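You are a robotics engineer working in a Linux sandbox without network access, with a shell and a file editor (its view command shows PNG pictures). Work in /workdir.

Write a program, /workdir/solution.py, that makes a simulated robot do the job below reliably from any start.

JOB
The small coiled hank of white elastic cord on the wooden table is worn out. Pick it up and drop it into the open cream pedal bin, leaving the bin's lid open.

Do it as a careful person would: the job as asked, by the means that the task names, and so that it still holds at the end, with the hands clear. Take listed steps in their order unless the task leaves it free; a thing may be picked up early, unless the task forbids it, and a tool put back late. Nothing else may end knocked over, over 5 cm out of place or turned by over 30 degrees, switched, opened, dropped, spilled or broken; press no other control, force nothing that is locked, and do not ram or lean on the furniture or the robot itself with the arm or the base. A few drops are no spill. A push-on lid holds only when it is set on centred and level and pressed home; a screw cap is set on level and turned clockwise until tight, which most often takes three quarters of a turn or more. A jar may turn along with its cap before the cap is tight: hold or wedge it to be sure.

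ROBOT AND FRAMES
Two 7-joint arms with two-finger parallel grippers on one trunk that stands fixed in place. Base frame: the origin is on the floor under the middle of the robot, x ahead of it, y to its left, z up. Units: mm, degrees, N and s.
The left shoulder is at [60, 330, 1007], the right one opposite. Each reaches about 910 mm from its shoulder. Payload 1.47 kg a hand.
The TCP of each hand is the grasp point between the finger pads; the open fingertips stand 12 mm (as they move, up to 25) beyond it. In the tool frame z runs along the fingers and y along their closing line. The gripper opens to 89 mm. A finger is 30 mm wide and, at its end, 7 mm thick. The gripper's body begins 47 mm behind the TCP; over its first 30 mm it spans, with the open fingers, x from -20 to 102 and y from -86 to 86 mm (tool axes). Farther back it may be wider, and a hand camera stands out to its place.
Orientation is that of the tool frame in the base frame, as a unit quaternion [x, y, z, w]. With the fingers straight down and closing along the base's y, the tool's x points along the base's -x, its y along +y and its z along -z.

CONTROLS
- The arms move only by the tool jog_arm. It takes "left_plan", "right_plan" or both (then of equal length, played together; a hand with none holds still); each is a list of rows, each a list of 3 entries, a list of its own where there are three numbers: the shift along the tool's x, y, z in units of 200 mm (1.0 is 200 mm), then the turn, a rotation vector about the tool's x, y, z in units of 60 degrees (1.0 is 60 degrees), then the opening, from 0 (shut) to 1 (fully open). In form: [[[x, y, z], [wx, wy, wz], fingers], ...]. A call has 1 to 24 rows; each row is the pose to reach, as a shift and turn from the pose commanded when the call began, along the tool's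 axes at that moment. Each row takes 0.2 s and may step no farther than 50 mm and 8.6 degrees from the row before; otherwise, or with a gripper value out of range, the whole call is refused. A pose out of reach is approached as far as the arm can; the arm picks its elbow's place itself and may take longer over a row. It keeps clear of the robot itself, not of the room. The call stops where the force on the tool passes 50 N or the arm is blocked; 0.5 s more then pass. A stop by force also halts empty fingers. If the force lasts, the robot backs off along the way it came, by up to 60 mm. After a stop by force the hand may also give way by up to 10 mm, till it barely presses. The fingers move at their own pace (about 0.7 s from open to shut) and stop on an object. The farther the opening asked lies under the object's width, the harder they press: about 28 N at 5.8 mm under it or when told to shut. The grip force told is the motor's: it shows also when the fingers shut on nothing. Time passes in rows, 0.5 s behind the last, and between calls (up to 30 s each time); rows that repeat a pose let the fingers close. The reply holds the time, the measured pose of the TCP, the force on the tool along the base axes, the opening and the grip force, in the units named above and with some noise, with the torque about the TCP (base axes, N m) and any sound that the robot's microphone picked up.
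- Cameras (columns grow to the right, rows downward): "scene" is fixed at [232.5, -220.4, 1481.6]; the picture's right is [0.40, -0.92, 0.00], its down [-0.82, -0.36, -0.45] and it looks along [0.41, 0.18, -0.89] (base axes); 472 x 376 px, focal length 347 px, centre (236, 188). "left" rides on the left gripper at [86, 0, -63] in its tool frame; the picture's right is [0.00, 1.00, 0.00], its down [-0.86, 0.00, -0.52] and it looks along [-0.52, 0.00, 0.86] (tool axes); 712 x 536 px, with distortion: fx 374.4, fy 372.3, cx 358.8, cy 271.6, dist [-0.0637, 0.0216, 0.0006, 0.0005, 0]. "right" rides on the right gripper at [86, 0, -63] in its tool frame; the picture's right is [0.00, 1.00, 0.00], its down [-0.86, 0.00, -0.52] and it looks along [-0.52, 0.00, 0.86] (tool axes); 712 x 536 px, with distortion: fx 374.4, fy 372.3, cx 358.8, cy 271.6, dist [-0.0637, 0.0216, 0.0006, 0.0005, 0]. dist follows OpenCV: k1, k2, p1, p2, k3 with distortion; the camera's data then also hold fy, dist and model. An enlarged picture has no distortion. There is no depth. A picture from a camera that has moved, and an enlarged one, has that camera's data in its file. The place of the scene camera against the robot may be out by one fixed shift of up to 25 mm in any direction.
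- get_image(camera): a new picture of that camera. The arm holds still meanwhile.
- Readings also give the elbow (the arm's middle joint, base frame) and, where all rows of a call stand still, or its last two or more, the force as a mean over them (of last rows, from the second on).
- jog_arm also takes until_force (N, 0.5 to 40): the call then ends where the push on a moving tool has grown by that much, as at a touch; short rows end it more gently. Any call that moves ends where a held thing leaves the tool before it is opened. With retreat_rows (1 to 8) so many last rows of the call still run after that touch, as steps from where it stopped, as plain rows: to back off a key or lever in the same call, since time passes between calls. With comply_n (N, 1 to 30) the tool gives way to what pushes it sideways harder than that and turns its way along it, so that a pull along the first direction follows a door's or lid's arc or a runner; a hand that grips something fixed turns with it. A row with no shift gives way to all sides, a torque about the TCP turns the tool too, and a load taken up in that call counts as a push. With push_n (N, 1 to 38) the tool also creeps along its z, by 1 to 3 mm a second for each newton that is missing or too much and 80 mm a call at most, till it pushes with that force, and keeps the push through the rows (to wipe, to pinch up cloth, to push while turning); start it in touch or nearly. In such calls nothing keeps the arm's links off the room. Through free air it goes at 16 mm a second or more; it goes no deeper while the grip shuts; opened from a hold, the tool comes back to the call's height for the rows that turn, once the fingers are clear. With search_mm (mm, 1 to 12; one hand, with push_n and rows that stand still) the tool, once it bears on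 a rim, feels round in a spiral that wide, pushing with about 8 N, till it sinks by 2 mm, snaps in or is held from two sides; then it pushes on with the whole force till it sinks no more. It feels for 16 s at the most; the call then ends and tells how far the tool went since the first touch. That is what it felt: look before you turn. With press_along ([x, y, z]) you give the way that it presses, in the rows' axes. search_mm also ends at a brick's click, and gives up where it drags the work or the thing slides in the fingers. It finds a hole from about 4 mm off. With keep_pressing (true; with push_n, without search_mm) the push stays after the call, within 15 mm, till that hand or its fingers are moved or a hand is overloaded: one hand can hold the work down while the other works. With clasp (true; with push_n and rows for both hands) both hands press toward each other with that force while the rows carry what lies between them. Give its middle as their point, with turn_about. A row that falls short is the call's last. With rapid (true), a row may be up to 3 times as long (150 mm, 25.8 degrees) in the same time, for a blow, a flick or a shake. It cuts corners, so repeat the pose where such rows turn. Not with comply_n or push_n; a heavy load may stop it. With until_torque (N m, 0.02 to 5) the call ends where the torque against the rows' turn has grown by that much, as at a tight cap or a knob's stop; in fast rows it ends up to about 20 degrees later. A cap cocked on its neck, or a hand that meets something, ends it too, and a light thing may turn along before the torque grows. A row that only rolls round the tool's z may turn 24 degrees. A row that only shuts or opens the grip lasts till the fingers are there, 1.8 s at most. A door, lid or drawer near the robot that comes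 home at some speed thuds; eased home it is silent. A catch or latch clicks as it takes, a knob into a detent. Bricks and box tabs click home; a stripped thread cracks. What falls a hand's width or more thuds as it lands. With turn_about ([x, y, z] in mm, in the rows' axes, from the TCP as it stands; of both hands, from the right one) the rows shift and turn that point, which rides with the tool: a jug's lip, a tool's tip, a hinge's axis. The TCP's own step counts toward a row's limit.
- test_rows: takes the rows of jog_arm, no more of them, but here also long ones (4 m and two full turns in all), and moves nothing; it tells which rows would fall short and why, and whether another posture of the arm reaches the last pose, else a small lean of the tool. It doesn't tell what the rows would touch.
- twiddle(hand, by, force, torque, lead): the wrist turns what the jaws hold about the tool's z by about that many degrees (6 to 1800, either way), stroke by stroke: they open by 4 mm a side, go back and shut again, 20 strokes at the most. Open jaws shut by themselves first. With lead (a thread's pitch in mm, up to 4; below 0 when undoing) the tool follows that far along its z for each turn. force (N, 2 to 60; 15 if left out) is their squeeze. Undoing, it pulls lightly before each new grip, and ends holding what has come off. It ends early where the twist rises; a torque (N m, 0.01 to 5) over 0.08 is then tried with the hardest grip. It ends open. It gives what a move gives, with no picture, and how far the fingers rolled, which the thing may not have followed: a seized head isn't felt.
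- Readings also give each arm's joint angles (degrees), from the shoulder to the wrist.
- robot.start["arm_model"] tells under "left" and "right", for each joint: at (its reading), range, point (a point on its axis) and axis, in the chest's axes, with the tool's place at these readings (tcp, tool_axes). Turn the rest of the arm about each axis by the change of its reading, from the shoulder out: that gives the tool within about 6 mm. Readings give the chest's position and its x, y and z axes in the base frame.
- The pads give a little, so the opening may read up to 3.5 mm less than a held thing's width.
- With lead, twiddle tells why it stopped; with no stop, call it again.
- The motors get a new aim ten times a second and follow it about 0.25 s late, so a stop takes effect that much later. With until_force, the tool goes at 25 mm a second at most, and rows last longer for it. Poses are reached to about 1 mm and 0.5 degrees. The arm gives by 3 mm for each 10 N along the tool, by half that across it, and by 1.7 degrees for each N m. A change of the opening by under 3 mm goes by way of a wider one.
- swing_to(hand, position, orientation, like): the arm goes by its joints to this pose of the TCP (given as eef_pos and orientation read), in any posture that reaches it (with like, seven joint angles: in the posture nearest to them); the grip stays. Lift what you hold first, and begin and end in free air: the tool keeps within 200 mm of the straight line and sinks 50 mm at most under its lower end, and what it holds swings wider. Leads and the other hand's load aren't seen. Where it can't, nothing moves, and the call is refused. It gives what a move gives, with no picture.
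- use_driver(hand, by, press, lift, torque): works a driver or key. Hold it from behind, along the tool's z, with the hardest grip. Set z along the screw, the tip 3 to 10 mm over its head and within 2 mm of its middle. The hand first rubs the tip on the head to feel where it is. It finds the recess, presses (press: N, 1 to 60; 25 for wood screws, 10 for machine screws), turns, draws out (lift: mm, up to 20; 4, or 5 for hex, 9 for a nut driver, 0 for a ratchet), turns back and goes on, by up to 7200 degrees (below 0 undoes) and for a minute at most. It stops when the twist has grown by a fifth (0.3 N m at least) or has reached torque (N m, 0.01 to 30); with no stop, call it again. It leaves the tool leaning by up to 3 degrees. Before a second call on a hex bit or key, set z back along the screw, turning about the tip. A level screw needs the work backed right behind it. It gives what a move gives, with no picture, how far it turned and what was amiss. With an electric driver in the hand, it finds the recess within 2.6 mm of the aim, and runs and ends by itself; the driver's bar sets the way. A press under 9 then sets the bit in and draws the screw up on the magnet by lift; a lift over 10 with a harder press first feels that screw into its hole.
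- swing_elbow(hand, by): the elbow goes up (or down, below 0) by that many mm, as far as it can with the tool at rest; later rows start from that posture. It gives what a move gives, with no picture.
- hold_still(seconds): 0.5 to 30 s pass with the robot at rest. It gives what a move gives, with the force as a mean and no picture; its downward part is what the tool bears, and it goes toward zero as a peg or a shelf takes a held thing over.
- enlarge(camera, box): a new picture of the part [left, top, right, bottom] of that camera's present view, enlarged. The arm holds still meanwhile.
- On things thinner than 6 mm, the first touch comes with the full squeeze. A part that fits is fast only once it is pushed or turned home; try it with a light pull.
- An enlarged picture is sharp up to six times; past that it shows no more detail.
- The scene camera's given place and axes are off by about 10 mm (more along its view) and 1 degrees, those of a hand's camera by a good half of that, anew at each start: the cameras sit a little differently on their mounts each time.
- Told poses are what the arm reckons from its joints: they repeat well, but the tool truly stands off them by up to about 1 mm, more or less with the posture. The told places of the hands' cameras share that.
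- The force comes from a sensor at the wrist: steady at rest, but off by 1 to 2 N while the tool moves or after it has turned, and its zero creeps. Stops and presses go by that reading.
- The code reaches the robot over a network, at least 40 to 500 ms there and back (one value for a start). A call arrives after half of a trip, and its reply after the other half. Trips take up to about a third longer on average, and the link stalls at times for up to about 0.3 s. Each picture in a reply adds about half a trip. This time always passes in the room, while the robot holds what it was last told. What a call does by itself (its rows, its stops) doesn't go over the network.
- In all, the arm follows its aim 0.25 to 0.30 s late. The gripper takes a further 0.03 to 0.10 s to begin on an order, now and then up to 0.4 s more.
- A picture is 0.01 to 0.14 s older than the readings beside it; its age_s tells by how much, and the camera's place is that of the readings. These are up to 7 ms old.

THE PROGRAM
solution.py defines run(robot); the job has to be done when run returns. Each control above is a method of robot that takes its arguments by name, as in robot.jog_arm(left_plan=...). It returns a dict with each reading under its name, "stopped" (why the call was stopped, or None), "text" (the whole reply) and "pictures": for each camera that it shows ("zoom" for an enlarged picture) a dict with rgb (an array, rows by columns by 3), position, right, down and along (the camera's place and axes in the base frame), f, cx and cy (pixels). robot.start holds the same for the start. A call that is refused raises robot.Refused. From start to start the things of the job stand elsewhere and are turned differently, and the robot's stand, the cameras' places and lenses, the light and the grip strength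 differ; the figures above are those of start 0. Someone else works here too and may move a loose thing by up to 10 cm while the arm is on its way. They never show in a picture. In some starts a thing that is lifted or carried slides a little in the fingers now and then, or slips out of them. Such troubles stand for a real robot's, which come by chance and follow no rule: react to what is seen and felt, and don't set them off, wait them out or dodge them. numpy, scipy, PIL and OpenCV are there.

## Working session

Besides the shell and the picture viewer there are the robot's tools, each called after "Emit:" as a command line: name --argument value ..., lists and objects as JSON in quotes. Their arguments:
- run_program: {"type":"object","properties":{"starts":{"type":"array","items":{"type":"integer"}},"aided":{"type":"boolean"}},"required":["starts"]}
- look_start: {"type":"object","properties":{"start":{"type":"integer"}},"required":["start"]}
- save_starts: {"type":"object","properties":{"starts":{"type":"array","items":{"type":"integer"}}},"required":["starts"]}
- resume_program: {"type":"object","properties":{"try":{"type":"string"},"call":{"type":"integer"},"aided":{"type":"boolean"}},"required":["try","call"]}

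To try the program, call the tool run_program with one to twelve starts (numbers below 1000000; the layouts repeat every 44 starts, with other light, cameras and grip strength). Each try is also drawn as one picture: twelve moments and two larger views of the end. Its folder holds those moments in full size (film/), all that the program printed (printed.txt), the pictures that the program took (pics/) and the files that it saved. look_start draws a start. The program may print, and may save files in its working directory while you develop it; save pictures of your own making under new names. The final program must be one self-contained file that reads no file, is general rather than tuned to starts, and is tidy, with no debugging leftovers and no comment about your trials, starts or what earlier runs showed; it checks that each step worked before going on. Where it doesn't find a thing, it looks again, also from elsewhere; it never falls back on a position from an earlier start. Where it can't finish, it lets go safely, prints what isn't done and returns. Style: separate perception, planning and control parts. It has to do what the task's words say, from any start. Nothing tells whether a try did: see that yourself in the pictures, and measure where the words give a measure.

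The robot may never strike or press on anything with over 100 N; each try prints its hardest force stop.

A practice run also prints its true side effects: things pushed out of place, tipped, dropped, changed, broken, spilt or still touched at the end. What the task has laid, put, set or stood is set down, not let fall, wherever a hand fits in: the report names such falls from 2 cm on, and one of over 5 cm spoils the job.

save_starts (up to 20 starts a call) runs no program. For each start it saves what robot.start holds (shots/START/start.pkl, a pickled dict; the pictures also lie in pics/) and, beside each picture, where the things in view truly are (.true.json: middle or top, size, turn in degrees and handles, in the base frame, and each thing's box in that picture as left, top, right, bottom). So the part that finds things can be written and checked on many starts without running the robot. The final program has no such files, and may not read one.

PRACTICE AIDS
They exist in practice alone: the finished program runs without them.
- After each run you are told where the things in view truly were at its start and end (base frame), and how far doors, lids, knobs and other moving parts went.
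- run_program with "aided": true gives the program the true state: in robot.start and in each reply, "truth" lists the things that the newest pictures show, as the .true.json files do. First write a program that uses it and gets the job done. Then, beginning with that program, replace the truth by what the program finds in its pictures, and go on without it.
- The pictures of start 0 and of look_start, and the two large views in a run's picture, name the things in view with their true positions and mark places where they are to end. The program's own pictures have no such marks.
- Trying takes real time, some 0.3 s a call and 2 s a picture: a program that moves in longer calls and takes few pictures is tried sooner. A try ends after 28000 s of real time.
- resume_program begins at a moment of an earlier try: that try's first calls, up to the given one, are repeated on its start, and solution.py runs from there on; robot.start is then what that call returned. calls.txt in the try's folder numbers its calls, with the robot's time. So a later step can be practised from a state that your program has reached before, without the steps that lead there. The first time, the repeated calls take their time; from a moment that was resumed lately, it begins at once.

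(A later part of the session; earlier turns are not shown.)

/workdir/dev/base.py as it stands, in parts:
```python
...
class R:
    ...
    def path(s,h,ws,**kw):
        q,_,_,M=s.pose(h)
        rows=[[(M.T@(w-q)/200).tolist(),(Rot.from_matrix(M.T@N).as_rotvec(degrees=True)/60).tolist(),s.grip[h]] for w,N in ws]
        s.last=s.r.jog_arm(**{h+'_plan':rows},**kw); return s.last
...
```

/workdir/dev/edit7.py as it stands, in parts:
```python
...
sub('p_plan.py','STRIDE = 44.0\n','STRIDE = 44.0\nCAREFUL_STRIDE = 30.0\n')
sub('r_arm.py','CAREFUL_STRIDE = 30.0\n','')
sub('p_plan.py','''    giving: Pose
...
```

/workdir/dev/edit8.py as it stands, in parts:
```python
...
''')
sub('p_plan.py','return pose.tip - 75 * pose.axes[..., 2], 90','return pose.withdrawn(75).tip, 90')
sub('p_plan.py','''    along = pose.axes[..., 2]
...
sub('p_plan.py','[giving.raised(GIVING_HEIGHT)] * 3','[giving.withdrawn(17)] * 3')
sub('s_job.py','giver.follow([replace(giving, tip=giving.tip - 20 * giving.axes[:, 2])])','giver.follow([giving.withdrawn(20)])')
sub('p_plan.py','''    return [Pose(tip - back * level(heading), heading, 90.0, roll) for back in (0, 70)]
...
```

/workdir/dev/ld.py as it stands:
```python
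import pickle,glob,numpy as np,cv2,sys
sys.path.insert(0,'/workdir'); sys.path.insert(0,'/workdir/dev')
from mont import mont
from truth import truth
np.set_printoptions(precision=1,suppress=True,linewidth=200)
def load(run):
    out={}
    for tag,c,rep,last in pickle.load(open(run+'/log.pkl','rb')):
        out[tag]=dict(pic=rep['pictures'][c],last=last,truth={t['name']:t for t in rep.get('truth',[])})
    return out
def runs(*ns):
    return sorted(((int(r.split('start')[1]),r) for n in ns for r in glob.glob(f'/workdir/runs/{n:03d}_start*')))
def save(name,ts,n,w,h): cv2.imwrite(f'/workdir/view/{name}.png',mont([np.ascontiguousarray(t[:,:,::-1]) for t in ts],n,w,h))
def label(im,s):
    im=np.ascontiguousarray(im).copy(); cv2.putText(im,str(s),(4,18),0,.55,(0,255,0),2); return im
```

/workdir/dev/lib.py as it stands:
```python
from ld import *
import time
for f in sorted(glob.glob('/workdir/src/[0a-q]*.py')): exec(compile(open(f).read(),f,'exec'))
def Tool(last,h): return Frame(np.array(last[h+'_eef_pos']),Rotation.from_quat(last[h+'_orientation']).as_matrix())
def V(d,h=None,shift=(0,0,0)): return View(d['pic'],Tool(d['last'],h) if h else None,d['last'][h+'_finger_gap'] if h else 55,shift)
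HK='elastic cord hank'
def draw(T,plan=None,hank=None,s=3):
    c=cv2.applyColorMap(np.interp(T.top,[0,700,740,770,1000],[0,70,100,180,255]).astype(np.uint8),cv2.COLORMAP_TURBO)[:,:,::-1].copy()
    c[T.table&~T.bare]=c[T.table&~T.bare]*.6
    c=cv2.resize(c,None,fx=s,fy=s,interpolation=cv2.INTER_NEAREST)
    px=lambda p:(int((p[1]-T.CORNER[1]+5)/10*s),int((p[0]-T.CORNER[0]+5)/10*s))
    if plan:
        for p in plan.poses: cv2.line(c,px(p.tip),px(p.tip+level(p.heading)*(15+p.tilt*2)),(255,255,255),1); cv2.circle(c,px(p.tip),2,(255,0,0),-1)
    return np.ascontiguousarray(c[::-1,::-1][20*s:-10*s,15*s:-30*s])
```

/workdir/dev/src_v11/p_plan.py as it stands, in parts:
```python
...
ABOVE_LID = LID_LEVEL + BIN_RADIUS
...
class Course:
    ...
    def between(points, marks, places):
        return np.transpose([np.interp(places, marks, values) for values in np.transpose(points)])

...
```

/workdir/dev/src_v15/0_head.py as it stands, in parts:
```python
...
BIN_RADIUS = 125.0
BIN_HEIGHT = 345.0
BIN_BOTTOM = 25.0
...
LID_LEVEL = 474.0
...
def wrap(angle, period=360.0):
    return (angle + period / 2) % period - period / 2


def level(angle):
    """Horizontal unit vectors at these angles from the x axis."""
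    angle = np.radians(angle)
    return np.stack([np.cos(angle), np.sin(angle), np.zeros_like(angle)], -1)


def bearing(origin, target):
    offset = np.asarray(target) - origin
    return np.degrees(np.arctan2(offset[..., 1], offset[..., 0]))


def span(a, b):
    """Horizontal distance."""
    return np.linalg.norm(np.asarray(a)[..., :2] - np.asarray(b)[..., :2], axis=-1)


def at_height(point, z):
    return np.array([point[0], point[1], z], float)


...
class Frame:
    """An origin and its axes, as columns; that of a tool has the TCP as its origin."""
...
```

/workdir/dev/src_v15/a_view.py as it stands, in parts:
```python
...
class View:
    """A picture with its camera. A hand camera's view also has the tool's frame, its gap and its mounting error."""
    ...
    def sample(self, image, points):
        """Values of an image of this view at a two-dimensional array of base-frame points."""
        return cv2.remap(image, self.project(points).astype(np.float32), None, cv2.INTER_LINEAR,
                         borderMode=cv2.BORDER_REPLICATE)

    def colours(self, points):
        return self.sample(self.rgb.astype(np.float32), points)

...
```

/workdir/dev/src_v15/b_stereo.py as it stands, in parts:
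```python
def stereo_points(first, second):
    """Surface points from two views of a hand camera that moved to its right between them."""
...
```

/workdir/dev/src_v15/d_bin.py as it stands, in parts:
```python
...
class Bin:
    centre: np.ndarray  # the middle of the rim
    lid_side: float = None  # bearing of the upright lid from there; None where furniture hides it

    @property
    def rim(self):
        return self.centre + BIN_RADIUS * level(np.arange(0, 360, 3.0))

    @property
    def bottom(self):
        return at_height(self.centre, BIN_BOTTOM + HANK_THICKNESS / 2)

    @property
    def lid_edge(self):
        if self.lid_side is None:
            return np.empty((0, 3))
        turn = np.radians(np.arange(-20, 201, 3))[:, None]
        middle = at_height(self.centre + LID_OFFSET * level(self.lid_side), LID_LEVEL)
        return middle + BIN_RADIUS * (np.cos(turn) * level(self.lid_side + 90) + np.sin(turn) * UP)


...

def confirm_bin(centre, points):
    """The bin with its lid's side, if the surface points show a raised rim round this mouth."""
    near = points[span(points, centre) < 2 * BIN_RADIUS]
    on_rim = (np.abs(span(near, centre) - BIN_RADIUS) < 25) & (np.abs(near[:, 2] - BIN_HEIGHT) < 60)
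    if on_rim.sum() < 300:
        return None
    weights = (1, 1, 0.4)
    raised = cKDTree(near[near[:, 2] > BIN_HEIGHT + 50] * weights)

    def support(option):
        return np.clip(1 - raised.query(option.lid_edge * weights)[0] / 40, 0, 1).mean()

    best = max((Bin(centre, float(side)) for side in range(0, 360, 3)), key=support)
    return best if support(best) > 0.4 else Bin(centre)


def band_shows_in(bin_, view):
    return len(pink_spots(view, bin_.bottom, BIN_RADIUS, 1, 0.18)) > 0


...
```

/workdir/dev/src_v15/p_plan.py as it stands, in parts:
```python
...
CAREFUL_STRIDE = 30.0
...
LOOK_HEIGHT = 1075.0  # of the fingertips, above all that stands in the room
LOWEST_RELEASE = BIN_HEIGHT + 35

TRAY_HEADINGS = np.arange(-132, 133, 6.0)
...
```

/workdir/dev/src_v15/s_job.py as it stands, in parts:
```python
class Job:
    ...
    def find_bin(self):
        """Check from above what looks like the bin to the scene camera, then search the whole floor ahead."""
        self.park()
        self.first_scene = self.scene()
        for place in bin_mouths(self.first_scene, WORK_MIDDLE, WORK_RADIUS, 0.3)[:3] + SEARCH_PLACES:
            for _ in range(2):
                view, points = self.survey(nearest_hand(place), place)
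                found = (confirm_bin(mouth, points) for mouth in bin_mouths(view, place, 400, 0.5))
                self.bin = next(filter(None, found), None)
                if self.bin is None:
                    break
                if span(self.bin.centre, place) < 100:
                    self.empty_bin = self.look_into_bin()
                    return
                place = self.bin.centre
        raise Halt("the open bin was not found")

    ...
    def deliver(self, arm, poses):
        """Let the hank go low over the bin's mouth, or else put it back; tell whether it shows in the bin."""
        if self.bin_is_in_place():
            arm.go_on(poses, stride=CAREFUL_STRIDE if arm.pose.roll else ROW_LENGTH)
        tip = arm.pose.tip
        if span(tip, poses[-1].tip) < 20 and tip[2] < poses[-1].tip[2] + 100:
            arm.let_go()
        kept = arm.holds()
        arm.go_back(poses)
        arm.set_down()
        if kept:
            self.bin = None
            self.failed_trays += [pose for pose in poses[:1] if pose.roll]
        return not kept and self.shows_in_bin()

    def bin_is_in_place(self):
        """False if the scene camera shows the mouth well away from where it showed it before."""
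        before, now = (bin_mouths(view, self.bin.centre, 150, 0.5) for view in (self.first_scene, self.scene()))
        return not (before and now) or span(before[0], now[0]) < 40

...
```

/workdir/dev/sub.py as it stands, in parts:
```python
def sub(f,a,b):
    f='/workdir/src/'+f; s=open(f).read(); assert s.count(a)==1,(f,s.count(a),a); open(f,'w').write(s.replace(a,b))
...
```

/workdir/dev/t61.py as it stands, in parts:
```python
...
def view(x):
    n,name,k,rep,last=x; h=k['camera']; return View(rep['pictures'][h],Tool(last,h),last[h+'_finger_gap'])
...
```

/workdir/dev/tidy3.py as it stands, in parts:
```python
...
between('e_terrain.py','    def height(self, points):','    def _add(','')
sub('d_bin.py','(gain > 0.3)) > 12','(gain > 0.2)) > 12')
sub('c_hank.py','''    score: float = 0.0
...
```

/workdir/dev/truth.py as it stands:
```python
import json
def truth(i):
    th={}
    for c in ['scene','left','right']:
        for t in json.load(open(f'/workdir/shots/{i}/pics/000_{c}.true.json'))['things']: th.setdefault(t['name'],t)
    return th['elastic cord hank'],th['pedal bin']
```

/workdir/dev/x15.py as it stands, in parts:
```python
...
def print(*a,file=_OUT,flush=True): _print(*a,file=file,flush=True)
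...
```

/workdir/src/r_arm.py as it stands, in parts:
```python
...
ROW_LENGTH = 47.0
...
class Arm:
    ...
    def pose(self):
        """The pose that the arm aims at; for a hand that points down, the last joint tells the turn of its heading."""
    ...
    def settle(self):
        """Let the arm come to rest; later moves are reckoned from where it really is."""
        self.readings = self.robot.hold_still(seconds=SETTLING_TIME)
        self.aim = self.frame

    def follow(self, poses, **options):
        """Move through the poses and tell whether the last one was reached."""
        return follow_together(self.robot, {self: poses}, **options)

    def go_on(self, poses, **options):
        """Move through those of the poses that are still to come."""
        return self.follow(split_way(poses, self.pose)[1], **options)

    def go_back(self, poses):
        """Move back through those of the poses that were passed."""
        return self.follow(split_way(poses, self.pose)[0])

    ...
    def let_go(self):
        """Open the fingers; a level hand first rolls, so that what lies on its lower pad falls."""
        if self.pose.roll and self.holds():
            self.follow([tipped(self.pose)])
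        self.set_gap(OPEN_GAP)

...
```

```bash
cd /workdir/dev && cat > t86.py <<'EOF'
from lib import *
def mk(d):
    if d is None: return None
    v=View.__new__(View); v.__dict__.update(d); v.frame=Frame(**d['frame']); v.tool=d['tool'] and Frame(**d['tool']); return v
D=pickle.load(open('/tmp/lid.pkl','rb'))
for d in D: d['views']=[mk(v) for v in d['views']]; d['zoom']=mk(d['zoom']); d['scene']=mk(d['scene'])
if __name__=='__main__':
    ts=[]
    for d in D[::4]:
        v=d['views'][1]
        # polar-aligned patch: x along true lid side
        a=d['true']; o=np.arange(-260,261,2.0); X,Y=np.meshgrid(o,o)
        g=at_height(d['c'],BIN_HEIGHT)+X[...,None]*level(a)+Y[...,None]*level(a+90)
        ts.append(label(v.colours(g).clip(0,255).astype(np.uint8),f"{d['n']} {d['side']}"))
    save('t86',ts,8,200,200)
EOF
python t86.py
```

```text
(no output)
```

View /workdir/view/t86.png

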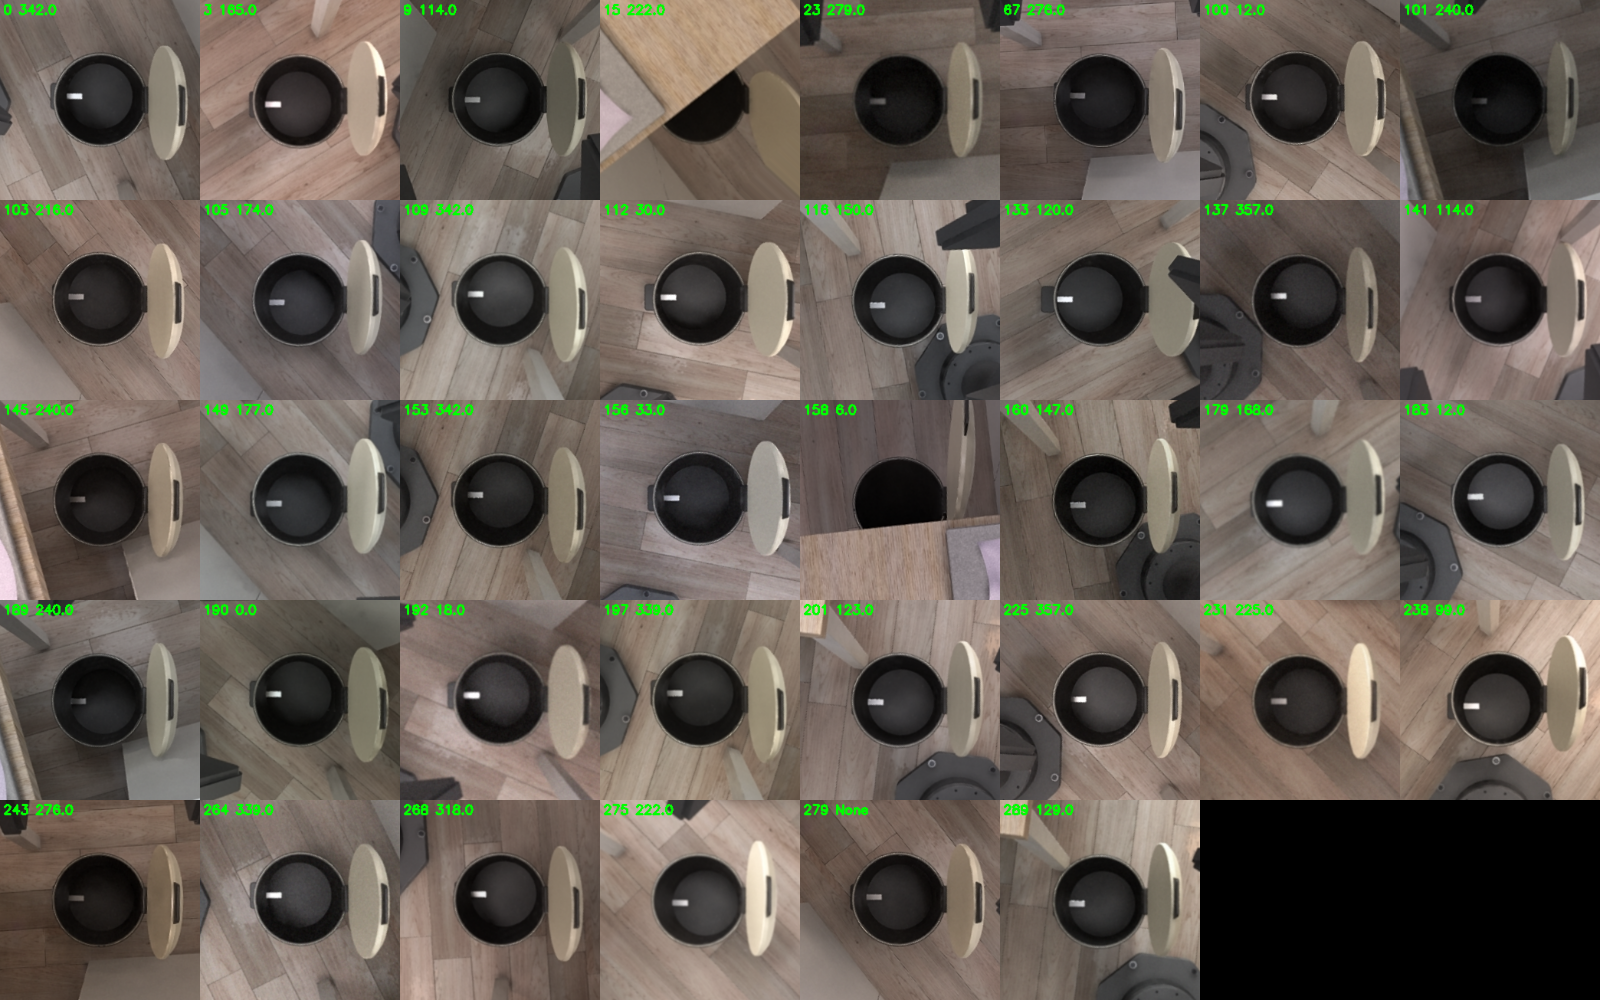

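```bash
cd /workdir/dev && cat > t87.py <<'EOF'
from t86 import *
sides=np.arange(0,360,3.0)
def bar(view,c,z=25,r0=75,r1=105):
    light=np.log(view.rgb.mean(2,dtype=np.float32)+8)
    def along(off):
        pts=at_height(c,z)-np.linspace(r0,r1,7)[:,None,None]*level(sides)+off*level(sides+90)
        return view.sample(light,pts).mean(0)
    return along(0)-np.maximum(along(-22),along(22))
for z,r0,r1 in ((25,75,105),(25,65,105),(25,70,100),(40,70,100)):
    E=[];S=[];N=[]
    for d in D:
        s=bar(d['views'][1],d['c'],z,r0,r1)
        w=np.clip(s-0.7*s.max(),0,None) if s.max()>0 else np.ones(120)
        a=sides[s.argmax()]
        a2=bearing(0,(w[:,None]*level(sides)).sum(0))
        E.append(wrap(a2-d['true'])); S.append(s.max()); N.append(s[np.abs(wrap(sides-a))>25].max())
    E,S,N=map(np.array,(E,S,N))
    print(z,r0,r1,'err pct',np.percentile(np.abs(E),[50,90,97,100]),'score',np.round(np.percentile(S,[0,3,10,50]),2).tolist(),'second',np.round(np.percentile(N,[50,90,100]),2).tolist())
    for d,e,s,n in zip(D,E,S,N):
        if abs(e)>7 or s<0.4: print('   ',d['r'][-12:],d['side'],round(d['true']),round(e),round(float(s),2),round(float(n),2))
EOF
python t87.py
```

```text
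25 75 105 err pct [  1.4   3.2   4.9 109.7] score [0.05, 0.93, 1.03, 1.25] second [0.06, 0.1, 0.17]
    /071_start15 222.0 218 -98 0.05 0.03
    071_start158 6.0 6 -110 0.05 0.03
    071_start160 147.0 146 44 0.08 0.05
25 65 105 err pct [  1.3   3.2   4.8 114.1] score [0.03, 0.86, 0.92, 1.19] second [0.05, 0.09, 0.14]
    /071_start15 222.0 218 -88 0.03 0.03
    071_start158 6.0 6 -114 0.04 0.03
    071_start160 147.0 146 99 0.07 0.05
25 70 100 err pct [  1.3   3.4   5.  159.6] score [0.04, 0.95, 1.04, 1.26] second [0.05, 0.1, 0.15]
    /071_start15 222.0 218 -126 0.04 0.03
    071_start158 6.0 6 160 0.05 0.05
    071_start160 147.0 146 70 0.07 0.07
40 70 100 err pct [  1.4   3.3   4.8 139.8] score [0.05, 0.95, 1.04, 1.26] second [0.05, 0.1, 0.16]
    /071_start15 222.0 218 -97 0.05 0.03
    071_start158 6.0 6 -140 0.05 0.04
    071_start160 147.0 146 100 0.09 0.06
```

```bash
cd /workdir && grep -nE "find_hank|plan_job|pinch|touch_down|pick_up|stand_by|reach_for|stopped" runs/077_start280/trace.txt | cut -c1-250; python - <<'EOF'
import sys; sys.path.insert(0,'dev')
from truth import truth
import numpy as np
for i in range(30):
    h,b=truth(i); c=np.array(h.get('centre') or h.get('top'))
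    print(i,c.round(), round(min(np.linalg.norm(c-[60,s*330,1007]) for s in (1,-1))),end=' | ')
EOF
```

```text
45:  find_hank([920. 146. 750.], 40) -> Hank([918.3 146.  750. ] yaw -160 side 1 sc 0.88)
56:  find_hank([918.3 146.  750. ], 400) -> Hank([903.7 164.4 750. ] yaw -162 side 1 sc 0.83)
57:  find_hank([903.7 164.4 753.1], 60) -> Hank([903.1 164.3 753.1] yaw -162 side 1 sc 0.83)
70:plan_job(Hank([903.1 164.3 753.1] yaw -162 side 1 sc 0.83), left, [], [], 0) -> Plan(left>right cost 2.55 n 20 Pose([903.1 164.3 779.6] -12 45)..Pose([714.   50.7 823.2] 72 -30)) STANDBY Pose([669.4 -72.1 862.7] 69 90 r90) TRAY Pose([719.6  69.6 8
71:reach_for(left, Hank([903.1 164.3 753.1] yaw -162 side 1 sc 0.83), Pose([903.1 164.3 779.6] -12 45)) ...
77:  find_hank([903.1 164.3 753.1], 40) -> Hank([906.9 165.5 753.1] yaw -164 side 1 sc 0.88)
78:reach_for -> Hank([906.9 165.5 753.1] yaw -164 side 1 sc 0.88)
79:stand_by(right, Handover(entry=Pose(tip=array([ 669.4,  -72.1, 1075. ]), heading=np.float64(68.57142857142857), tilt=np.float64(90.0), roll=np.float64(90.0)), approach=[Pose(tip=array([669.4, -72.1, 862.7]), heading=np.float64(68.57142857142857), 
85:stand_by -> True
86:pick_up(left, Hank([906.9 165.5 753.1] yaw -164 side 1 sc 0.88), Pose([903.1 164.3 779.6] -12 45), 30.0) ...
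89:      #45 t77.6 jog_arm left n24 [901.4, 165.7, 775.9] ask 55.0 gap 54.9 gf 0.0 F [0.1, 0.1, 0.8] el [ 352.  275. 1013.] q [11 79  1 43 -1 13 -1] stopped in row 20 (left hand): the force on the tool changed by as muc 
91:  touch_down(left) -> 749.5
94:  find_hank([906.9 165.5 753. ], 40) -> None
98:pick_up -> False
118:  find_hank([903.1 164.3 748.2], 400) -> Hank([986.8 141.7 748.2] yaw 178 side 1 sc 0.77)
119:  find_hank([986.8 141.7 752.4], 60) -> Hank([984.9 141.5 752.4] yaw 176 side 1 sc 0.77)
121:plan_job(Hank([984.9 141.5 752.4] yaw 176 side 1 sc 0.77), left, [], [], 0) -> None
122:plan_job(Hank([984.9 141.5 752.4] yaw 176 side 1 sc 0.77), left, [], [], 0) -> None
167:  find_hank([984.9 141.5 748.2], 400) -> Hank([987.4 141.3 748.2] yaw -180 side 1 sc 0.78)
168:  find_hank([987.4 141.3 751.6], 60) -> Hank([985.9 141.1 751.6] yaw 178 side 1 sc 0.78)
181:plan_job(Hank([985.9 141.1 751.6] yaw 178 side 1 sc 0.78), left, [], [], 0) -> None
182:plan_job(Hank([985.9 141.1 751.6] yaw 178 side 1 sc 0.78), left, [], [], 0) -> None
0 [692.  70. 753.] 729 | 1 [675. 309. 753.] 666 | 2 [627. -39. 753.] 686 | 3 [464. 632. 753.] 565 | 4 [760.  83. 753.] 785 | 5 [825. 250. 753.] 810 | 6 [718. 149. 753.] 728 | 7 [790. 117. 753.] 802 | 8 [735. 210. 753.] 731 | 9 [748. 154. 753.] 754 | 10 [745.  79. 753.] 772 | 11 [600. 325. 753.] 597 | 12 [821. 285. 753.] 804 | 13 [759.  61. 753.] 791 | 14 [728.  27. 753.] 776 | 15 [452. 266. 753.] 471 | 16 [909. 168. 753.] 901 | 17 [906. 287. 753.] 884 | 18 [791. 227. 753.] 781 | 19 [798. 105. 753.] 812 | 20 [735. 221. 753.] 729 | 21 [737. 348. 753.] 723 | 22 [832. 256. 753.] 816 | 23 [536. 265. 753.] 543 | 24 [722. 100. 753.] 745 | 25 [825.  91. 753.] 841 | 26 [597. 297. 753.] 595 | 27 [764.  58. 753.] 796 | 28 [783. 125. 753.] 793 | 29 [747.   6.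 753.] 801 | 
```

View /workdir/runs/077_start280/film.png

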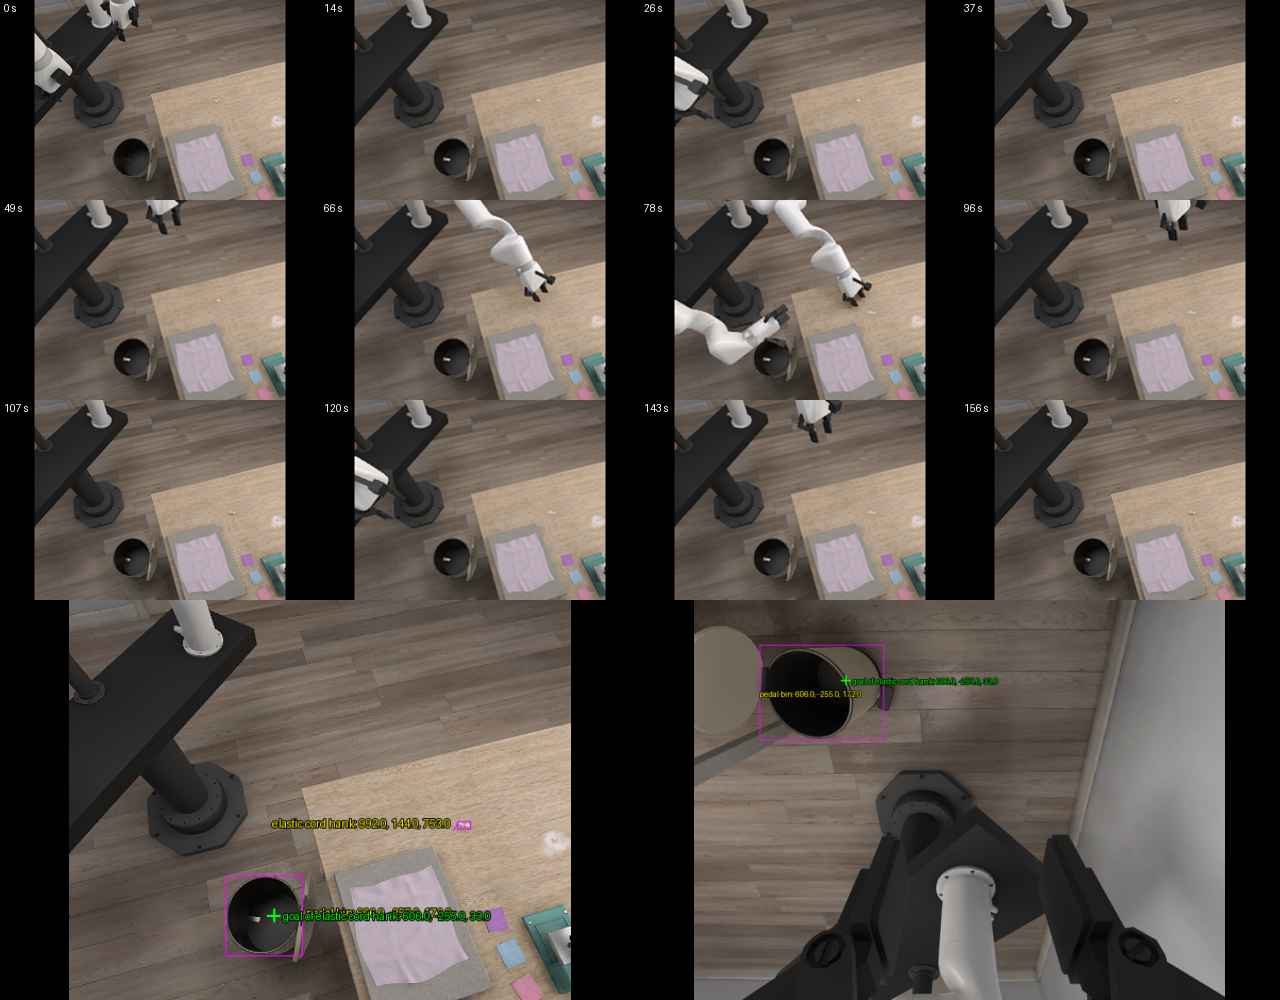

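```bash
cd /workdir/dev && cat sub.py && cat > e1.py <<'EOF'
from sub import *
sub('d_bin.py','''    lid_side: float = None  # bearing of the upright lid from there; None where furniture hides it
''','''    lid_side: float = None  # bearing of the upright lid from there; None if it could not be told
''')
sub('d_bin.py','''    def lid_edge(self):
        if self.lid_side is None:
            return np.empty((0, 3))
''','''    def lid_edge(self):
        """Points along the edge of the lid; one whose side is not known counts as standing all round."""
        if self.lid_side is None:
            return np.vstack([Bin(self.centre, side).lid_edge for side in np.arange(0, 360, 6.0)])
''')
between('d_bin.py','def confirm_bin(','def band_shows_in(','''def bar_contrast(view, centre, lid_sides):
    """How clearly the pedal's shiny bar shows on the bin's bottom, opposite a lid on each of these sides."""
    light = np.log(view.rgb.mean(2, dtype=np.float32) + 8)
    bar = at_height(centre, BIN_BOTTOM) - np.linspace(70, 100, 7)[:, None, None] * level(lid_sides)
    on_it, *beside = (view.sample(light, bar + aside * level(lid_sides + 90)).mean(0) for aside in (0, 22, -22))
    return ndimage.gaussian_filter1d(on_it - np.max(beside, axis=0), 1.0, mode="wrap")


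def confirm_bin(centre, view, points):
    """The bin, if the surface points show a raised rim round this mouth; they and the bar tell the side of its lid."""
    near = points[span(points, centre) < 2 * BIN_RADIUS]
    on_rim = (np.abs(span(near, centre) - BIN_RADIUS) < 25) & (np.abs(near[:, 2] - BIN_HEIGHT) < 60)
    if on_rim.sum() < 300:
        return None
    sides, weights = np.arange(0, 360, 3.0), (1, 1, 0.4)
    raised = cKDTree(near[near[:, 2] > BIN_HEIGHT + 50] * weights)
    misses = raised.query([Bin(centre, side).lid_edge * weights for side in sides])[0]
    scores = np.clip(1 - misses / 40, 0, 1).mean(1) + bar_contrast(view, centre, sides)
    return Bin(centre, sides[scores.argmax()] if scores.max() > 0.5 else None)


''')
sub('s_job.py','confirm_bin(mouth, points)','confirm_bin(mouth, view, points)')
sub('s_job.py','''        if self.bin_is_in_place():
            arm.go_on(poses, stride=CAREFUL_STRIDE if arm.pose.roll else ROW_LENGTH)
        tip = arm.pose.tip
        if span(tip, poses[-1].tip) < 20 and tip[2] < poses[-1].tip[2] + 100:
            arm.let_go()
''','''        high = [pose for pose in poses if pose.tip[2] > ABOVE_LID]
        if self.bin_is_in_place() and arm.go_on(high, stride=CAREFUL_STRIDE if arm.pose.roll else ROW_LENGTH):
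            if not arm.go_on(poses, stride=CAREFUL_STRIDE, until_force=6):
                arm.settle()
                arm.follow([arm.pose.raised(80)])
        if span(arm.pose.tip, poses[-1].tip) < 20:
            arm.let_go()
''')
sub('p_plan.py','''LOWEST_RELEASE = BIN_HEIGHT + 35
''','''ABOVE_LID = LID_LEVEL + BIN_RADIUS + 100  # below this the hand feels its way
LOWEST_RELEASE = BIN_HEIGHT + 35
''')
sub('r_arm.py','''        """Move back through those of the poses that were passed."""
''','''        """Move back through those of the poses that were passed; an arm that was stopped first comes to rest."""
        if self.readings["stopped"]:
            self.settle()
''')
EOF
python e1.py && cat > t88.py <<'EOF'
from t86 import *
from multiprocessing import Pool
def one(i):
    d=D[i]
    if '071_' in d['r']: return None
    pts=stereo_points(*d['views'])
    b=confirm_bin(d['c'],d['views'][1],pts)
    return d['r'][-12:], None if b is None else b.lid_side, d['true']
with Pool(8) as p: R=[r for r in p.map(one,range(len(D))) if r]
E=[abs(wrap(r[1]-r[2])) if r[1] is not None else 999 for r in R]
print(len(R),np.percentile(E,[50,90,97,100])); print([r for r,e in zip(R,E) if e>6])
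EOF
nproc; time python t88.py
```

```text
def sub(f,a,b):
    f='/workdir/src/'+f; s=open(f).read(); assert s.count(a)==1,(f,s.count(a),a); open(f,'w').write(s.replace(a,b))
def between(f,a,b,new):
    f='/workdir/src/'+f; s=open(f).read(); i=s.index(a); j=s.index(b,i+1) if b else len(s); open(f,'w').write(s[:i]+new+s[j:])
2
146 [2. 3. 4. 5.]
[]
real	0m41.257s
user	1m0.835s
sys	0m16.730s
```

```bash
cd /workdir/dev && python - <<'EOF'
from sub import *
sub('s_job.py','if pose.tip[2] > ABOVE_LID]','if pose.tip[2] > ABOVE_LID] or poses[:1]')
EOF
cd .. && ./build.sh dbg
```

```text
1622 solution.py
```

Emit:
run_program --starts '[279,286,323,330,333,316,321,315,325,311,331,308]'

```text
start 279: the program ran to its end; ended at 212 s after 107 calls; force stops 0; side effects: none; picture: runs/078_start279/film.png
truly, at the start (base frame, mm): elastic cord hank middle [452.0, 266.0, 753.0], turned 1.0 degrees; pedal bin middle [531.0, -401.0, 172.0], turned 128.0 degrees; cotton square middle [675.0, 34.0, 763.0], its own corners [[571.0, 135.0, 764.0], [569.0, -58.0, 763.0], [766.0, -61.0, 763.0], [768.0, 133.0, 763.0]], 100% lying open; wool pressing mat middle [680.0, 38.0, 756.0], turned -90.0 degrees; stiff felt square middle [715.0, 225.0, 751.0], turned -96.0 degrees; die press lever middle [756.0, 330.0, 881.0], turned to -0.0 degrees (shut 0.0, open 36.0); stiff felt square middle [783.0, 225.0, 751.0], turned -87.0 degrees
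truly, at the end (base frame, mm): elastic cord hank middle [544.0, -492.0, 27.0], turned 38.0 degrees; pedal bin middle [531.0, -401.0, 172.0], turned 128.0 degrees; tailor's chalk middle [611.0, 532.0, 753.0], turned -70.0 degrees
truly, parts that move: die press lever turns from 0 (shut) to 36 (open) degrees: -0 at the start, -0 to -0 on the way, -0 at the end; pedal bin lid turns from 0 (shut) to 94 (open) degrees: 94 at the start, 94 to 94 on the way, 94 at the end; left craft cupboard door turns from 0 (shut) to 108 (open) degrees: 0 at the start, 0 to 0 on the way, 0 at the end; pedal turns from 0 (shut) to 6 (open) degrees: -0 at the start, -0 to -0 on the way, -0 at the end
Done: the hank lies in the bin.

start 286: the program ran to its end; ended at 228 s after 123 calls; force stops 0; side effects: none; picture: runs/078_start286/film.png
truly, at the start (base frame, mm): elastic cord hank middle [832.0, 256.0, 753.0], turned -76.0 degrees; pedal bin middle [518.0, -262.0, 172.0], turned 105.0 degrees; cotton square middle [926.0, -100.0, 763.0], its own corners [[924.0, 46.0, 764.0], [786.0, -90.0, 763.0], [923.0, -231.0, 763.0], [1061.0, -96.0, 763.0]], 100% lying open; wool pressing mat middle [932.0, -100.0, 756.0], turned -135.0 degrees
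truly, at the end (base frame, mm): elastic cord hank middle [558.0, -343.0, 27.0], turned -109.0 degrees; pedal bin middle [518.0, -262.0, 172.0], turned 105.0 degrees
truly, parts that move: pedal bin lid turns from 0 (shut) to 94 (open) degrees: 94 at the start, 94 to 94 on the way, 94 at the end; left craft cupboard door turns from 0 (shut) to 108 (open) degrees: 0 at the start, 0 to 0 on the way, 0 at the end
Done: the hank lies in the bin.

start 323: the program ran to its end; ended at 175 s after 103 calls; force stops 0; side effects: none; picture: runs/078_start323/film.png
truly, at the start (base frame, mm): elastic cord hank middle [452.0, 266.0, 753.0], turned 1.0 degrees; pedal bin middle [531.0, -401.0, 172.0], turned 128.0 degrees; cotton square middle [675.0, 34.0, 763.0], its own corners [[571.0, 135.0, 764.0], [569.0, -58.0, 763.0], [766.0, -61.0, 763.0], [768.0, 133.0, 763.0]], 100% lying open; wool pressing mat middle [680.0, 38.0, 756.0], turned -90.0 degrees; stiff felt square middle [715.0, 225.0, 751.0], turned -96.0 degrees; die press lever middle [756.0, 330.0, 881.0], turned to -0.0 degrees (shut 0.0, open 36.0); stiff felt square middle [783.0, 225.0, 751.0], turned -87.0 degrees
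truly, at the end (base frame, mm): elastic cord hank middle [476.0, -424.0, 27.0], turned 68.0 degrees; pedal bin middle [531.0, -401.0, 172.0], turned 128.0 degrees
truly, parts that move: die press lever turns from 0 (shut) to 36 (open) degrees: -0 at the start, -0 to -0 on the way, -0 at the end; pedal bin lid turns from 0 (shut) to 94 (open) degrees: 94 at the start, 94 to 94 on the way, 94 at the end; left craft cupboard door turns from 0 (shut) to 108 (open) degrees: 0 at the start, 0 to 0 on the way, 0 at the end
Done: the hank lies in the bin.

start 330: the program ran to its end; ended at 202 s after 110 calls; force stops 0; side effects: none; picture: runs/078_start330/film.png
truly, at the start (base frame, mm): elastic cord hank middle [832.0, 256.0, 753.0], turned -76.0 degrees; pedal bin middle [518.0, -262.0, 172.0], turned 105.0 degrees
truly, at the end (base frame, mm): elastic cord hank middle [443.0, -243.0, 27.0], turned -115.0 degrees; pedal bin middle [518.0, -262.0, 172.0], turned 105.0 degrees
truly, parts that move: pedal bin lid turns from 0 (shut) to 94 (open) degrees: 94 at the start, 94 to 94 on the way, 94 at the end; left craft cupboard door turns from 0 (shut) to 108 (open) degrees: 0 at the start, 0 to 0 on the way, 0 at the end
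Done: the hank lies in the bin.

start 333: the program ran to its end; ended at 258 s after 121 calls; force stops 0; side effects: none; picture: runs/078_start333/film.png
truly, at the start (base frame, mm): elastic cord hank middle [825.0, 91.0, 753.0], turned -92.0 degrees; pedal bin middle [445.0, 97.0, 172.0], turned 38.0 degrees
truly, at the end (base frame, mm): elastic cord hank middle [416.0, 16.0, 26.0], turned -17.0 degrees; pedal bin middle [445.0, 97.0, 172.0], turned 38.0 degrees
truly, parts that move: pedal bin lid turns from 0 (shut) to 94 (open) degrees: 94 at the start, 94 to 94 on the way, 94 at the end
Done: the hank lies in the bin.

start 316: the program ran to its end; ended at 165 s after 99 calls; force stops 0; side effects: none; picture: runs/078_start316/film.png
truly, at the start (base frame, mm): elastic cord hank middle [735.0, 210.0, 753.0], turned -162.0 degrees; pedal bin middle [682.0, -163.0, 172.0], turned -65.0 degrees
truly, at the end (base frame, mm): elastic cord hank middle [727.0, -177.0, 26.0], turned -57.0 degrees; pedal bin middle [682.0, -163.0, 172.0], turned -65.0 degrees
truly, parts that move: pedal bin lid turns from 0 (shut) to 94 (open) degrees: 94 at the start, 94 to 94 on the way, 94 at the end; left craft cupboard door turns from 0 (shut) to 108 (open) degrees: 0 at the start, 0 to 0 on the way, 0 at the end
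Done: the hank lies in the bin.

start 321: the program ran to its end; ended at 625 s after 307 calls; force stops 0; side effects: none; picture: runs/078_start321/film.png
truly, at the start (base frame, mm): elastic cord hank middle [759.0, 61.0, 753.0], turned 98.0 degrees; pedal bin middle [729.0, -303.0, 172.0], turned 151.0 degrees
truly, at the end (base frame, mm): elastic cord hank middle [671.0, -259.0, 26.0], turned 135.0 degrees; pedal bin middle [729.0, -303.0, 172.0], turned 151.0 degrees
truly, parts that move: pedal bin lid turns from 0 (shut) to 94 (open) degrees: 93.6 at the start, 93.6 to 93.6 on the way, 93.6 at the end; left craft cupboard door turns from 0 (shut) to 108 (open) degrees: -0 at the start, -0 to -0 on the way, -0 at the end
Done: the hank lies in the bin.

start 315: the program ran to its end; ended at 179 s after 103 calls; force stops 0; side effects: none; picture: runs/078_start315/film.png
truly, at the start (base frame, mm): elastic cord hank middle [790.0, 117.0, 753.0], turned 177.0 degrees; pedal bin middle [438.0, -137.0, 172.0], turned -73.0 degrees
truly, at the end (base frame, mm): elastic cord hank middle [461.0, -201.0, 27.0], turned -160.0 degrees; pedal bin middle [438.0, -137.0, 172.0], turned -73.0 degrees
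truly, parts that move: pedal bin lid turns from 0 (shut) to 94 (open) degrees: 94 at the start, 94 to 94 on the way, 94 at the end
Done: the hank lies in the bin.

start 325: the program ran to its end; ended at 181 s after 104 calls; force stops 0; side effects: none; picture: runs/078_start325/film.png
truly, at the start (base frame, mm): elastic cord hank middle [906.0, 287.0, 753.0], turned -4.0 degrees; pedal bin middle [465.0, -297.0, 172.0], turned 87.0 degrees; sponge middle [875.0, -479.0, 816.0]
truly, at the end (base frame, mm): elastic cord hank middle [385.0, -358.0, 27.0], turned -28.0 degrees; pedal bin middle [465.0, -297.0, 172.0], turned 87.0 degrees
truly, parts that move: pedal bin lid turns from 0 (shut) to 94 (open) degrees: 94 at the start, 94 to 94 on the way, 94 at the end; left craft cupboard door turns from 0 (shut) to 108 (open) degrees: 0 at the start, 0 to 0 on the way, 0 at the end; right craft cupboard door turns from 0 (shut) to 108 (open) degrees: 0 at the start, 0 to 0 on the way, 0 at the end
Done: the hank lies in the bin.

start 311: the program ran to its end; ended at 221 s after 125 calls; force stops 0; side effects: none; picture: runs/078_start311/film.png
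truly, at the start (base frame, mm): elastic cord hank middle [464.0, 632.0, 753.0], turned -26.0 degrees; pedal bin middle [581.0, -58.0, 172.0], turned 77.0 degrees; die press lever middle [584.0, 768.0, 881.0], turned to -0.0 degrees (shut 0.0, open 36.0); stiff felt square middle [629.0, 665.0, 751.0], turned -51.0 degrees; cotton square middle [736.0, 502.0, 763.0], its own corners [[590.0, 500.0, 764.0], [726.0, 362.0, 763.0], [868.0, 499.0, 763.0], [732.0, 637.0, 763.0]], 100% lying open; wool pressing mat middle [737.0, 508.0, 756.0], turned -45.0 degrees; tailor's chalk middle [338.0, 808.0, 753.0], turned -25.0 degrees; stiff felt square middle [677.0, 713.0, 751.0], turned -42.0 degrees
truly, at the end (base frame, mm): elastic cord hank middle [552.0, -124.0, 27.0], turned -164.0 degrees; pedal bin middle [581.0, -58.0, 172.0], turned 77.0 degrees; die press lever middle [584.0, 768.0, 881.0], turned to -0.0 degrees (shut 0.0, open 36.0); tailor's chalk middle [338.0, 808.0, 753.0], turned -25.0 degrees
truly, parts that move: die press lever turns from 0 (shut) to 36 (open) degrees: -0 at the start, -0 to -0 on the way, -0 at the end; iron heat dial turns from 0 (shut) to 270 (open) degrees: 0 at the start, 0 to 0 on the way, 0 at the end; pedal bin lid turns from 0 (shut) to 94 (open) degrees: 94 at the start, 94 to 94 on the way, 94 at the end
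Done: the hank lies in the bin.

start 331: the program ran to its end; ended at 207 s after 124 calls; force stops 0; side effects: none; picture: runs/078_start331/film.png
truly, at the start (base frame, mm): elastic cord hank middle [536.0, 265.0, 753.0], turned -23.0 degrees; pedal bin middle [630.0, -326.0, 172.0], turned -176.0 degrees; die press lever middle [806.0, 280.0, 881.0], turned to -0.0 degrees (shut 0.0, open 36.0); stiff felt square middle [765.0, 175.0, 751.0], turned -96.0 degrees; cotton square middle [725.0, -16.0, 763.0], its own corners [[621.0, 85.0, 764.0], [619.0, -108.0, 763.0], [816.0, -111.0, 763.0], [818.0, 83.0, 763.0]], 100% lying open; wool pressing mat middle [730.0, -12.0, 756.0], turned -90.0 degrees; tailor's chalk middle [661.0, 482.0, 753.0], turned -70.0 degrees; stiff felt square middle [833.0, 175.0, 751.0], turned -87.0 degrees
truly, at the end (base frame, mm): elastic cord hank middle [612.0, -318.0, 26.0], turned 30.0 degrees; pedal bin middle [630.0, -326.0, 172.0], turned -176.0 degrees
truly, parts that move: die press lever turns from 0 (shut) to 36 (open) degrees: -0 at the start, -0 to -0 on the way, -0 at the end; pedal bin lid turns from 0 (shut) to 94 (open) degrees: 94 at the start, 94 to 94 on the way, 94 at the end; left craft cupboard door turns from 0 (shut) to 108 (open) degrees: 0 at the start, 0 to 0 on the way, 0 at the end
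Done: the hank lies in the bin.

start 308: the program ran to its end; ended at 206 s after 113 calls; force stops 0; side effects: none; picture: runs/078_start308/film.png
truly, at the start (base frame, mm): elastic cord hank middle [692.0, 70.0, 753.0], turned -63.0 degrees; pedal bin middle [522.0, -218.0, 172.0], turned -109.0 degrees
truly, at the end (base frame, mm): elastic cord hank middle [467.0, -232.0, 27.0], turned 13.0 degrees; pedal bin middle [522.0, -218.0, 172.0], turned -109.0 degrees
truly, parts that move: pedal bin lid turns from 0 (shut) to 94 (open) degrees: 94 at the start, 94 to 94 on the way, 94 at the end; left craft cupboard door turns from 0 (shut) to 108 (open) degrees: 0 at the start, 0 to 0 on the way, 0 at the end
Done: the hank lies in the bin.
```

```bash
cd /workdir && grep -nE "plan_job|stand_by ->|hand_over ->|deliver ->|pick_up ->|pinch|stopped|REFUSED|nudge ->|hank ->" runs/078_start321/trace.txt | grep -v "as muc" | cut -c1-330; for r in runs/078_start*; do echo $r $(grep -c "left the\|leaves\|slipp\|no longer" $r/trace.txt) $(grep -c "^plan_job" $r/trace.txt) $(grep -A12 "^deliver(" $r/trace.txt | grep -c stopped); done
```

```text
69:look_for_hank -> Hank([755.8  60.9 750.7] yaw 98 side 1 sc 0.82)
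70:plan_job(Hank([755.8  60.9 750.7] yaw 98 side 1 sc 0.82), left, [], [], 0) -> Plan(left>right cost 3.60 n 14 Pose([755.8  60.9 777.2] 42 20)..Pose([702.9  18.6 826.3] 72 -30)) STANDBY Pose([ 697.7 -146.   862.3] 51 90 r-90) TRAY Pose([709.6  39.6 862.3] 72 90 r-90) END Pose([ 707.5 -265.   637.3] 30 90 r-90)
85:stand_by -> True
114:    #65 t126.2 jog_arm left n3 [758.9, 62.1, 777.2] ask 29.3 gap 29.5 gf 0.1 F [0.4, 0.0, 0.0] el [ 320.  194. 1059.] q [ 29  70  -8  42 -12  61  74] stopped in row 3 (left hand): the held thing left the tool; the comman 
119:  pinch(left, Pose([765.4  67.5 755.2] 42 20), 30.8) -> True
123:pick_up -> True
125:  #71 t134.5 jog_arm left n14 [759.7, 62.8, 807.8] ask 26.9 gap 26.6 gf 0.0 F [0.4, 0.3, 0.0] el [ 318.  195. 1069.] q [ 29  68  -8  41 -12  64  73] stopped in row 1 (left hand): the held thing left the tool; the comman  || right [681.4, -165.6, 862.3] F [1.4, -1.2, 1.6] q [-14  39  14 115 120  68 108]
142:hand_over -> False
164:look_for_hank -> Hank([754.2  60.2 752.3] yaw 94 side 1 sc 0.82)
165:plan_job(Hank([754.2  60.2 752.3] yaw 94 side 1 sc 0.82), left, [], [], 0) -> Plan(left>right cost 2.66 n 15 Pose([754.2  60.2 778.8] 48 25)..Pose([702.8  18.9 827.9] 72 -30)) STANDBY Pose([ 699.1 -163.   863.6] 45 90 r-90) TRAY Pose([709.6  39.6 863.6] 72 90 r-90) END Pose([ 707.5 -265.   613.6] 24 90 r-90)
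180:stand_by -> True
216:  pinch(left, Pose([762.   67.8 756.3] 48 25), 29.6) -> True
220:pick_up -> True
222:  #125 t243.1 jog_arm left n14 [701.3, 9.5, 807.2] ask 22.3 gap 21.2 gf 0.0 F [1.8, 1.3, 2.1] el [ 322.  203. 1069.] q [26 68 -1 37  4 75 77] stopped in row 8 (left hand): the held thing left the tool; the comman  || right [682.9, -181.8, 863.2] F [3.3, -1.0, -0.6] q [-11  36  10 118 129  68 106]
239:hand_over -> False
261:look_for_hank -> Hank([713.1  17.3 752.4] yaw 82 side 1 sc 0.80)
262:plan_job(Hank([713.1  17.3 752.4] yaw 82 side 1 sc 0.80), left, [], [], 0) -> Plan(left>right cost 1.70 n 12 Pose([713.1  17.3 778.9] 48 10)..Pose([701.6  16.  828.9] 72 -30)) STANDBY Pose([ 699.1 -163.   863.2] 45 90 r-90) TRAY Pose([709.6  39.6 863.2] 72 90 r-90) END Pose([ 707.5 -265.   613.2] 24 90 r-90)
277:stand_by -> True
308:  pinch(left, Pose([719.4  23.2 752.8] 48 10), 26.2) -> True
312:pick_up -> True
314:  #174 t347.6 jog_arm left n11 [703.1, 13.1, 807.0] ask 23.0 gap 22.0 gf 0.1 F [2.2, -0.3, 1.3] el [ 328.  212. 1060.] q [24 70 -2 34 10 77 79] stopped in row 6 (left hand): the held thing left the tool; the comman  || right [680.9, -161.2, 862.3] F [3.0, -1.5, 2.6] q [-10  38  11 116 125  69 107]
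331:hand_over -> False
353:look_for_hank -> Hank([692.1 -19.9 754.3] yaw 30 side 1 sc 0.84)
354:plan_job(Hank([692.1 -19.9 754.3] yaw 30 side 1 sc 0.84), left, [], [], 0) -> Plan(left>right cost 1.62 n 16 Pose([692.1 -19.9 780.8] 0 5)..Pose([681.5   4.7 828.8] 66 -30)) STANDBY Pose([ 685.8 -150.3  863. ] 45 90 r-90) TRAY Pose([692.6  28.4 863. ] 66 90 r-90) END Pose([ 707.5 -265.   613. ] 24 90 r-90)
369:stand_by -> True
401:  pinch(left, Pose([699.7 -19.3 751.4] 0 5), 26.2) -> True
404:    #224 t449.5 jog_arm left n2 [697.9, -19.0, 806.6] ask 22.6 gap 22.3 gf 0.1 F [0.1, 0.1, -0.1] el [ 307.  188. 1094.] q [30 63 -2 48  0 65 30] stopped in row 1 (left hand): the held thing left the tool; the comman 
409:pick_up -> False
431:look_for_hank -> Hank([692.2 -20.9 749.2] yaw 24 side 1 sc 0.84)
432:plan_job(Hank([692.2 -20.9 749.2] yaw 24 side 1 sc 0.84), left, [Pose([692.1 -19.9 780.8] 0 5)], [], 0) -> Plan(left>right cost 2.53 n 18 Pose([692.2 -20.9 775.7] -12 15)..Pose([682.9   7.2 825.9] 66 -30)) STANDBY Pose([ 685.8 -150.3  860.9] 48 90 r-90) TRAY Pose([692.6  28.4 860.9] 66 90 r-90) END Pose([ 707.5 -265.   635.9
447:stand_by -> True
486:  pinch(left, Pose([702.5 -21.9 753.9] -12 15), 28.1) -> True
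490:pick_up -> True
509:hand_over -> True
557:deliver -> True
runs/078_start279 0 1 0
runs/078_start286 0 2 0
runs/078_start308 0 2 0
runs/078_start311 0 2 0
runs/078_start315 0 1 0
runs/078_start316 0 1 0
runs/078_start321 5 5 0
runs/078_start323 0 1 0
runs/078_start325 0 1 0
runs/078_start330 1 1 0
runs/078_start331 0 1 0
runs/078_start333 1 1 0
```

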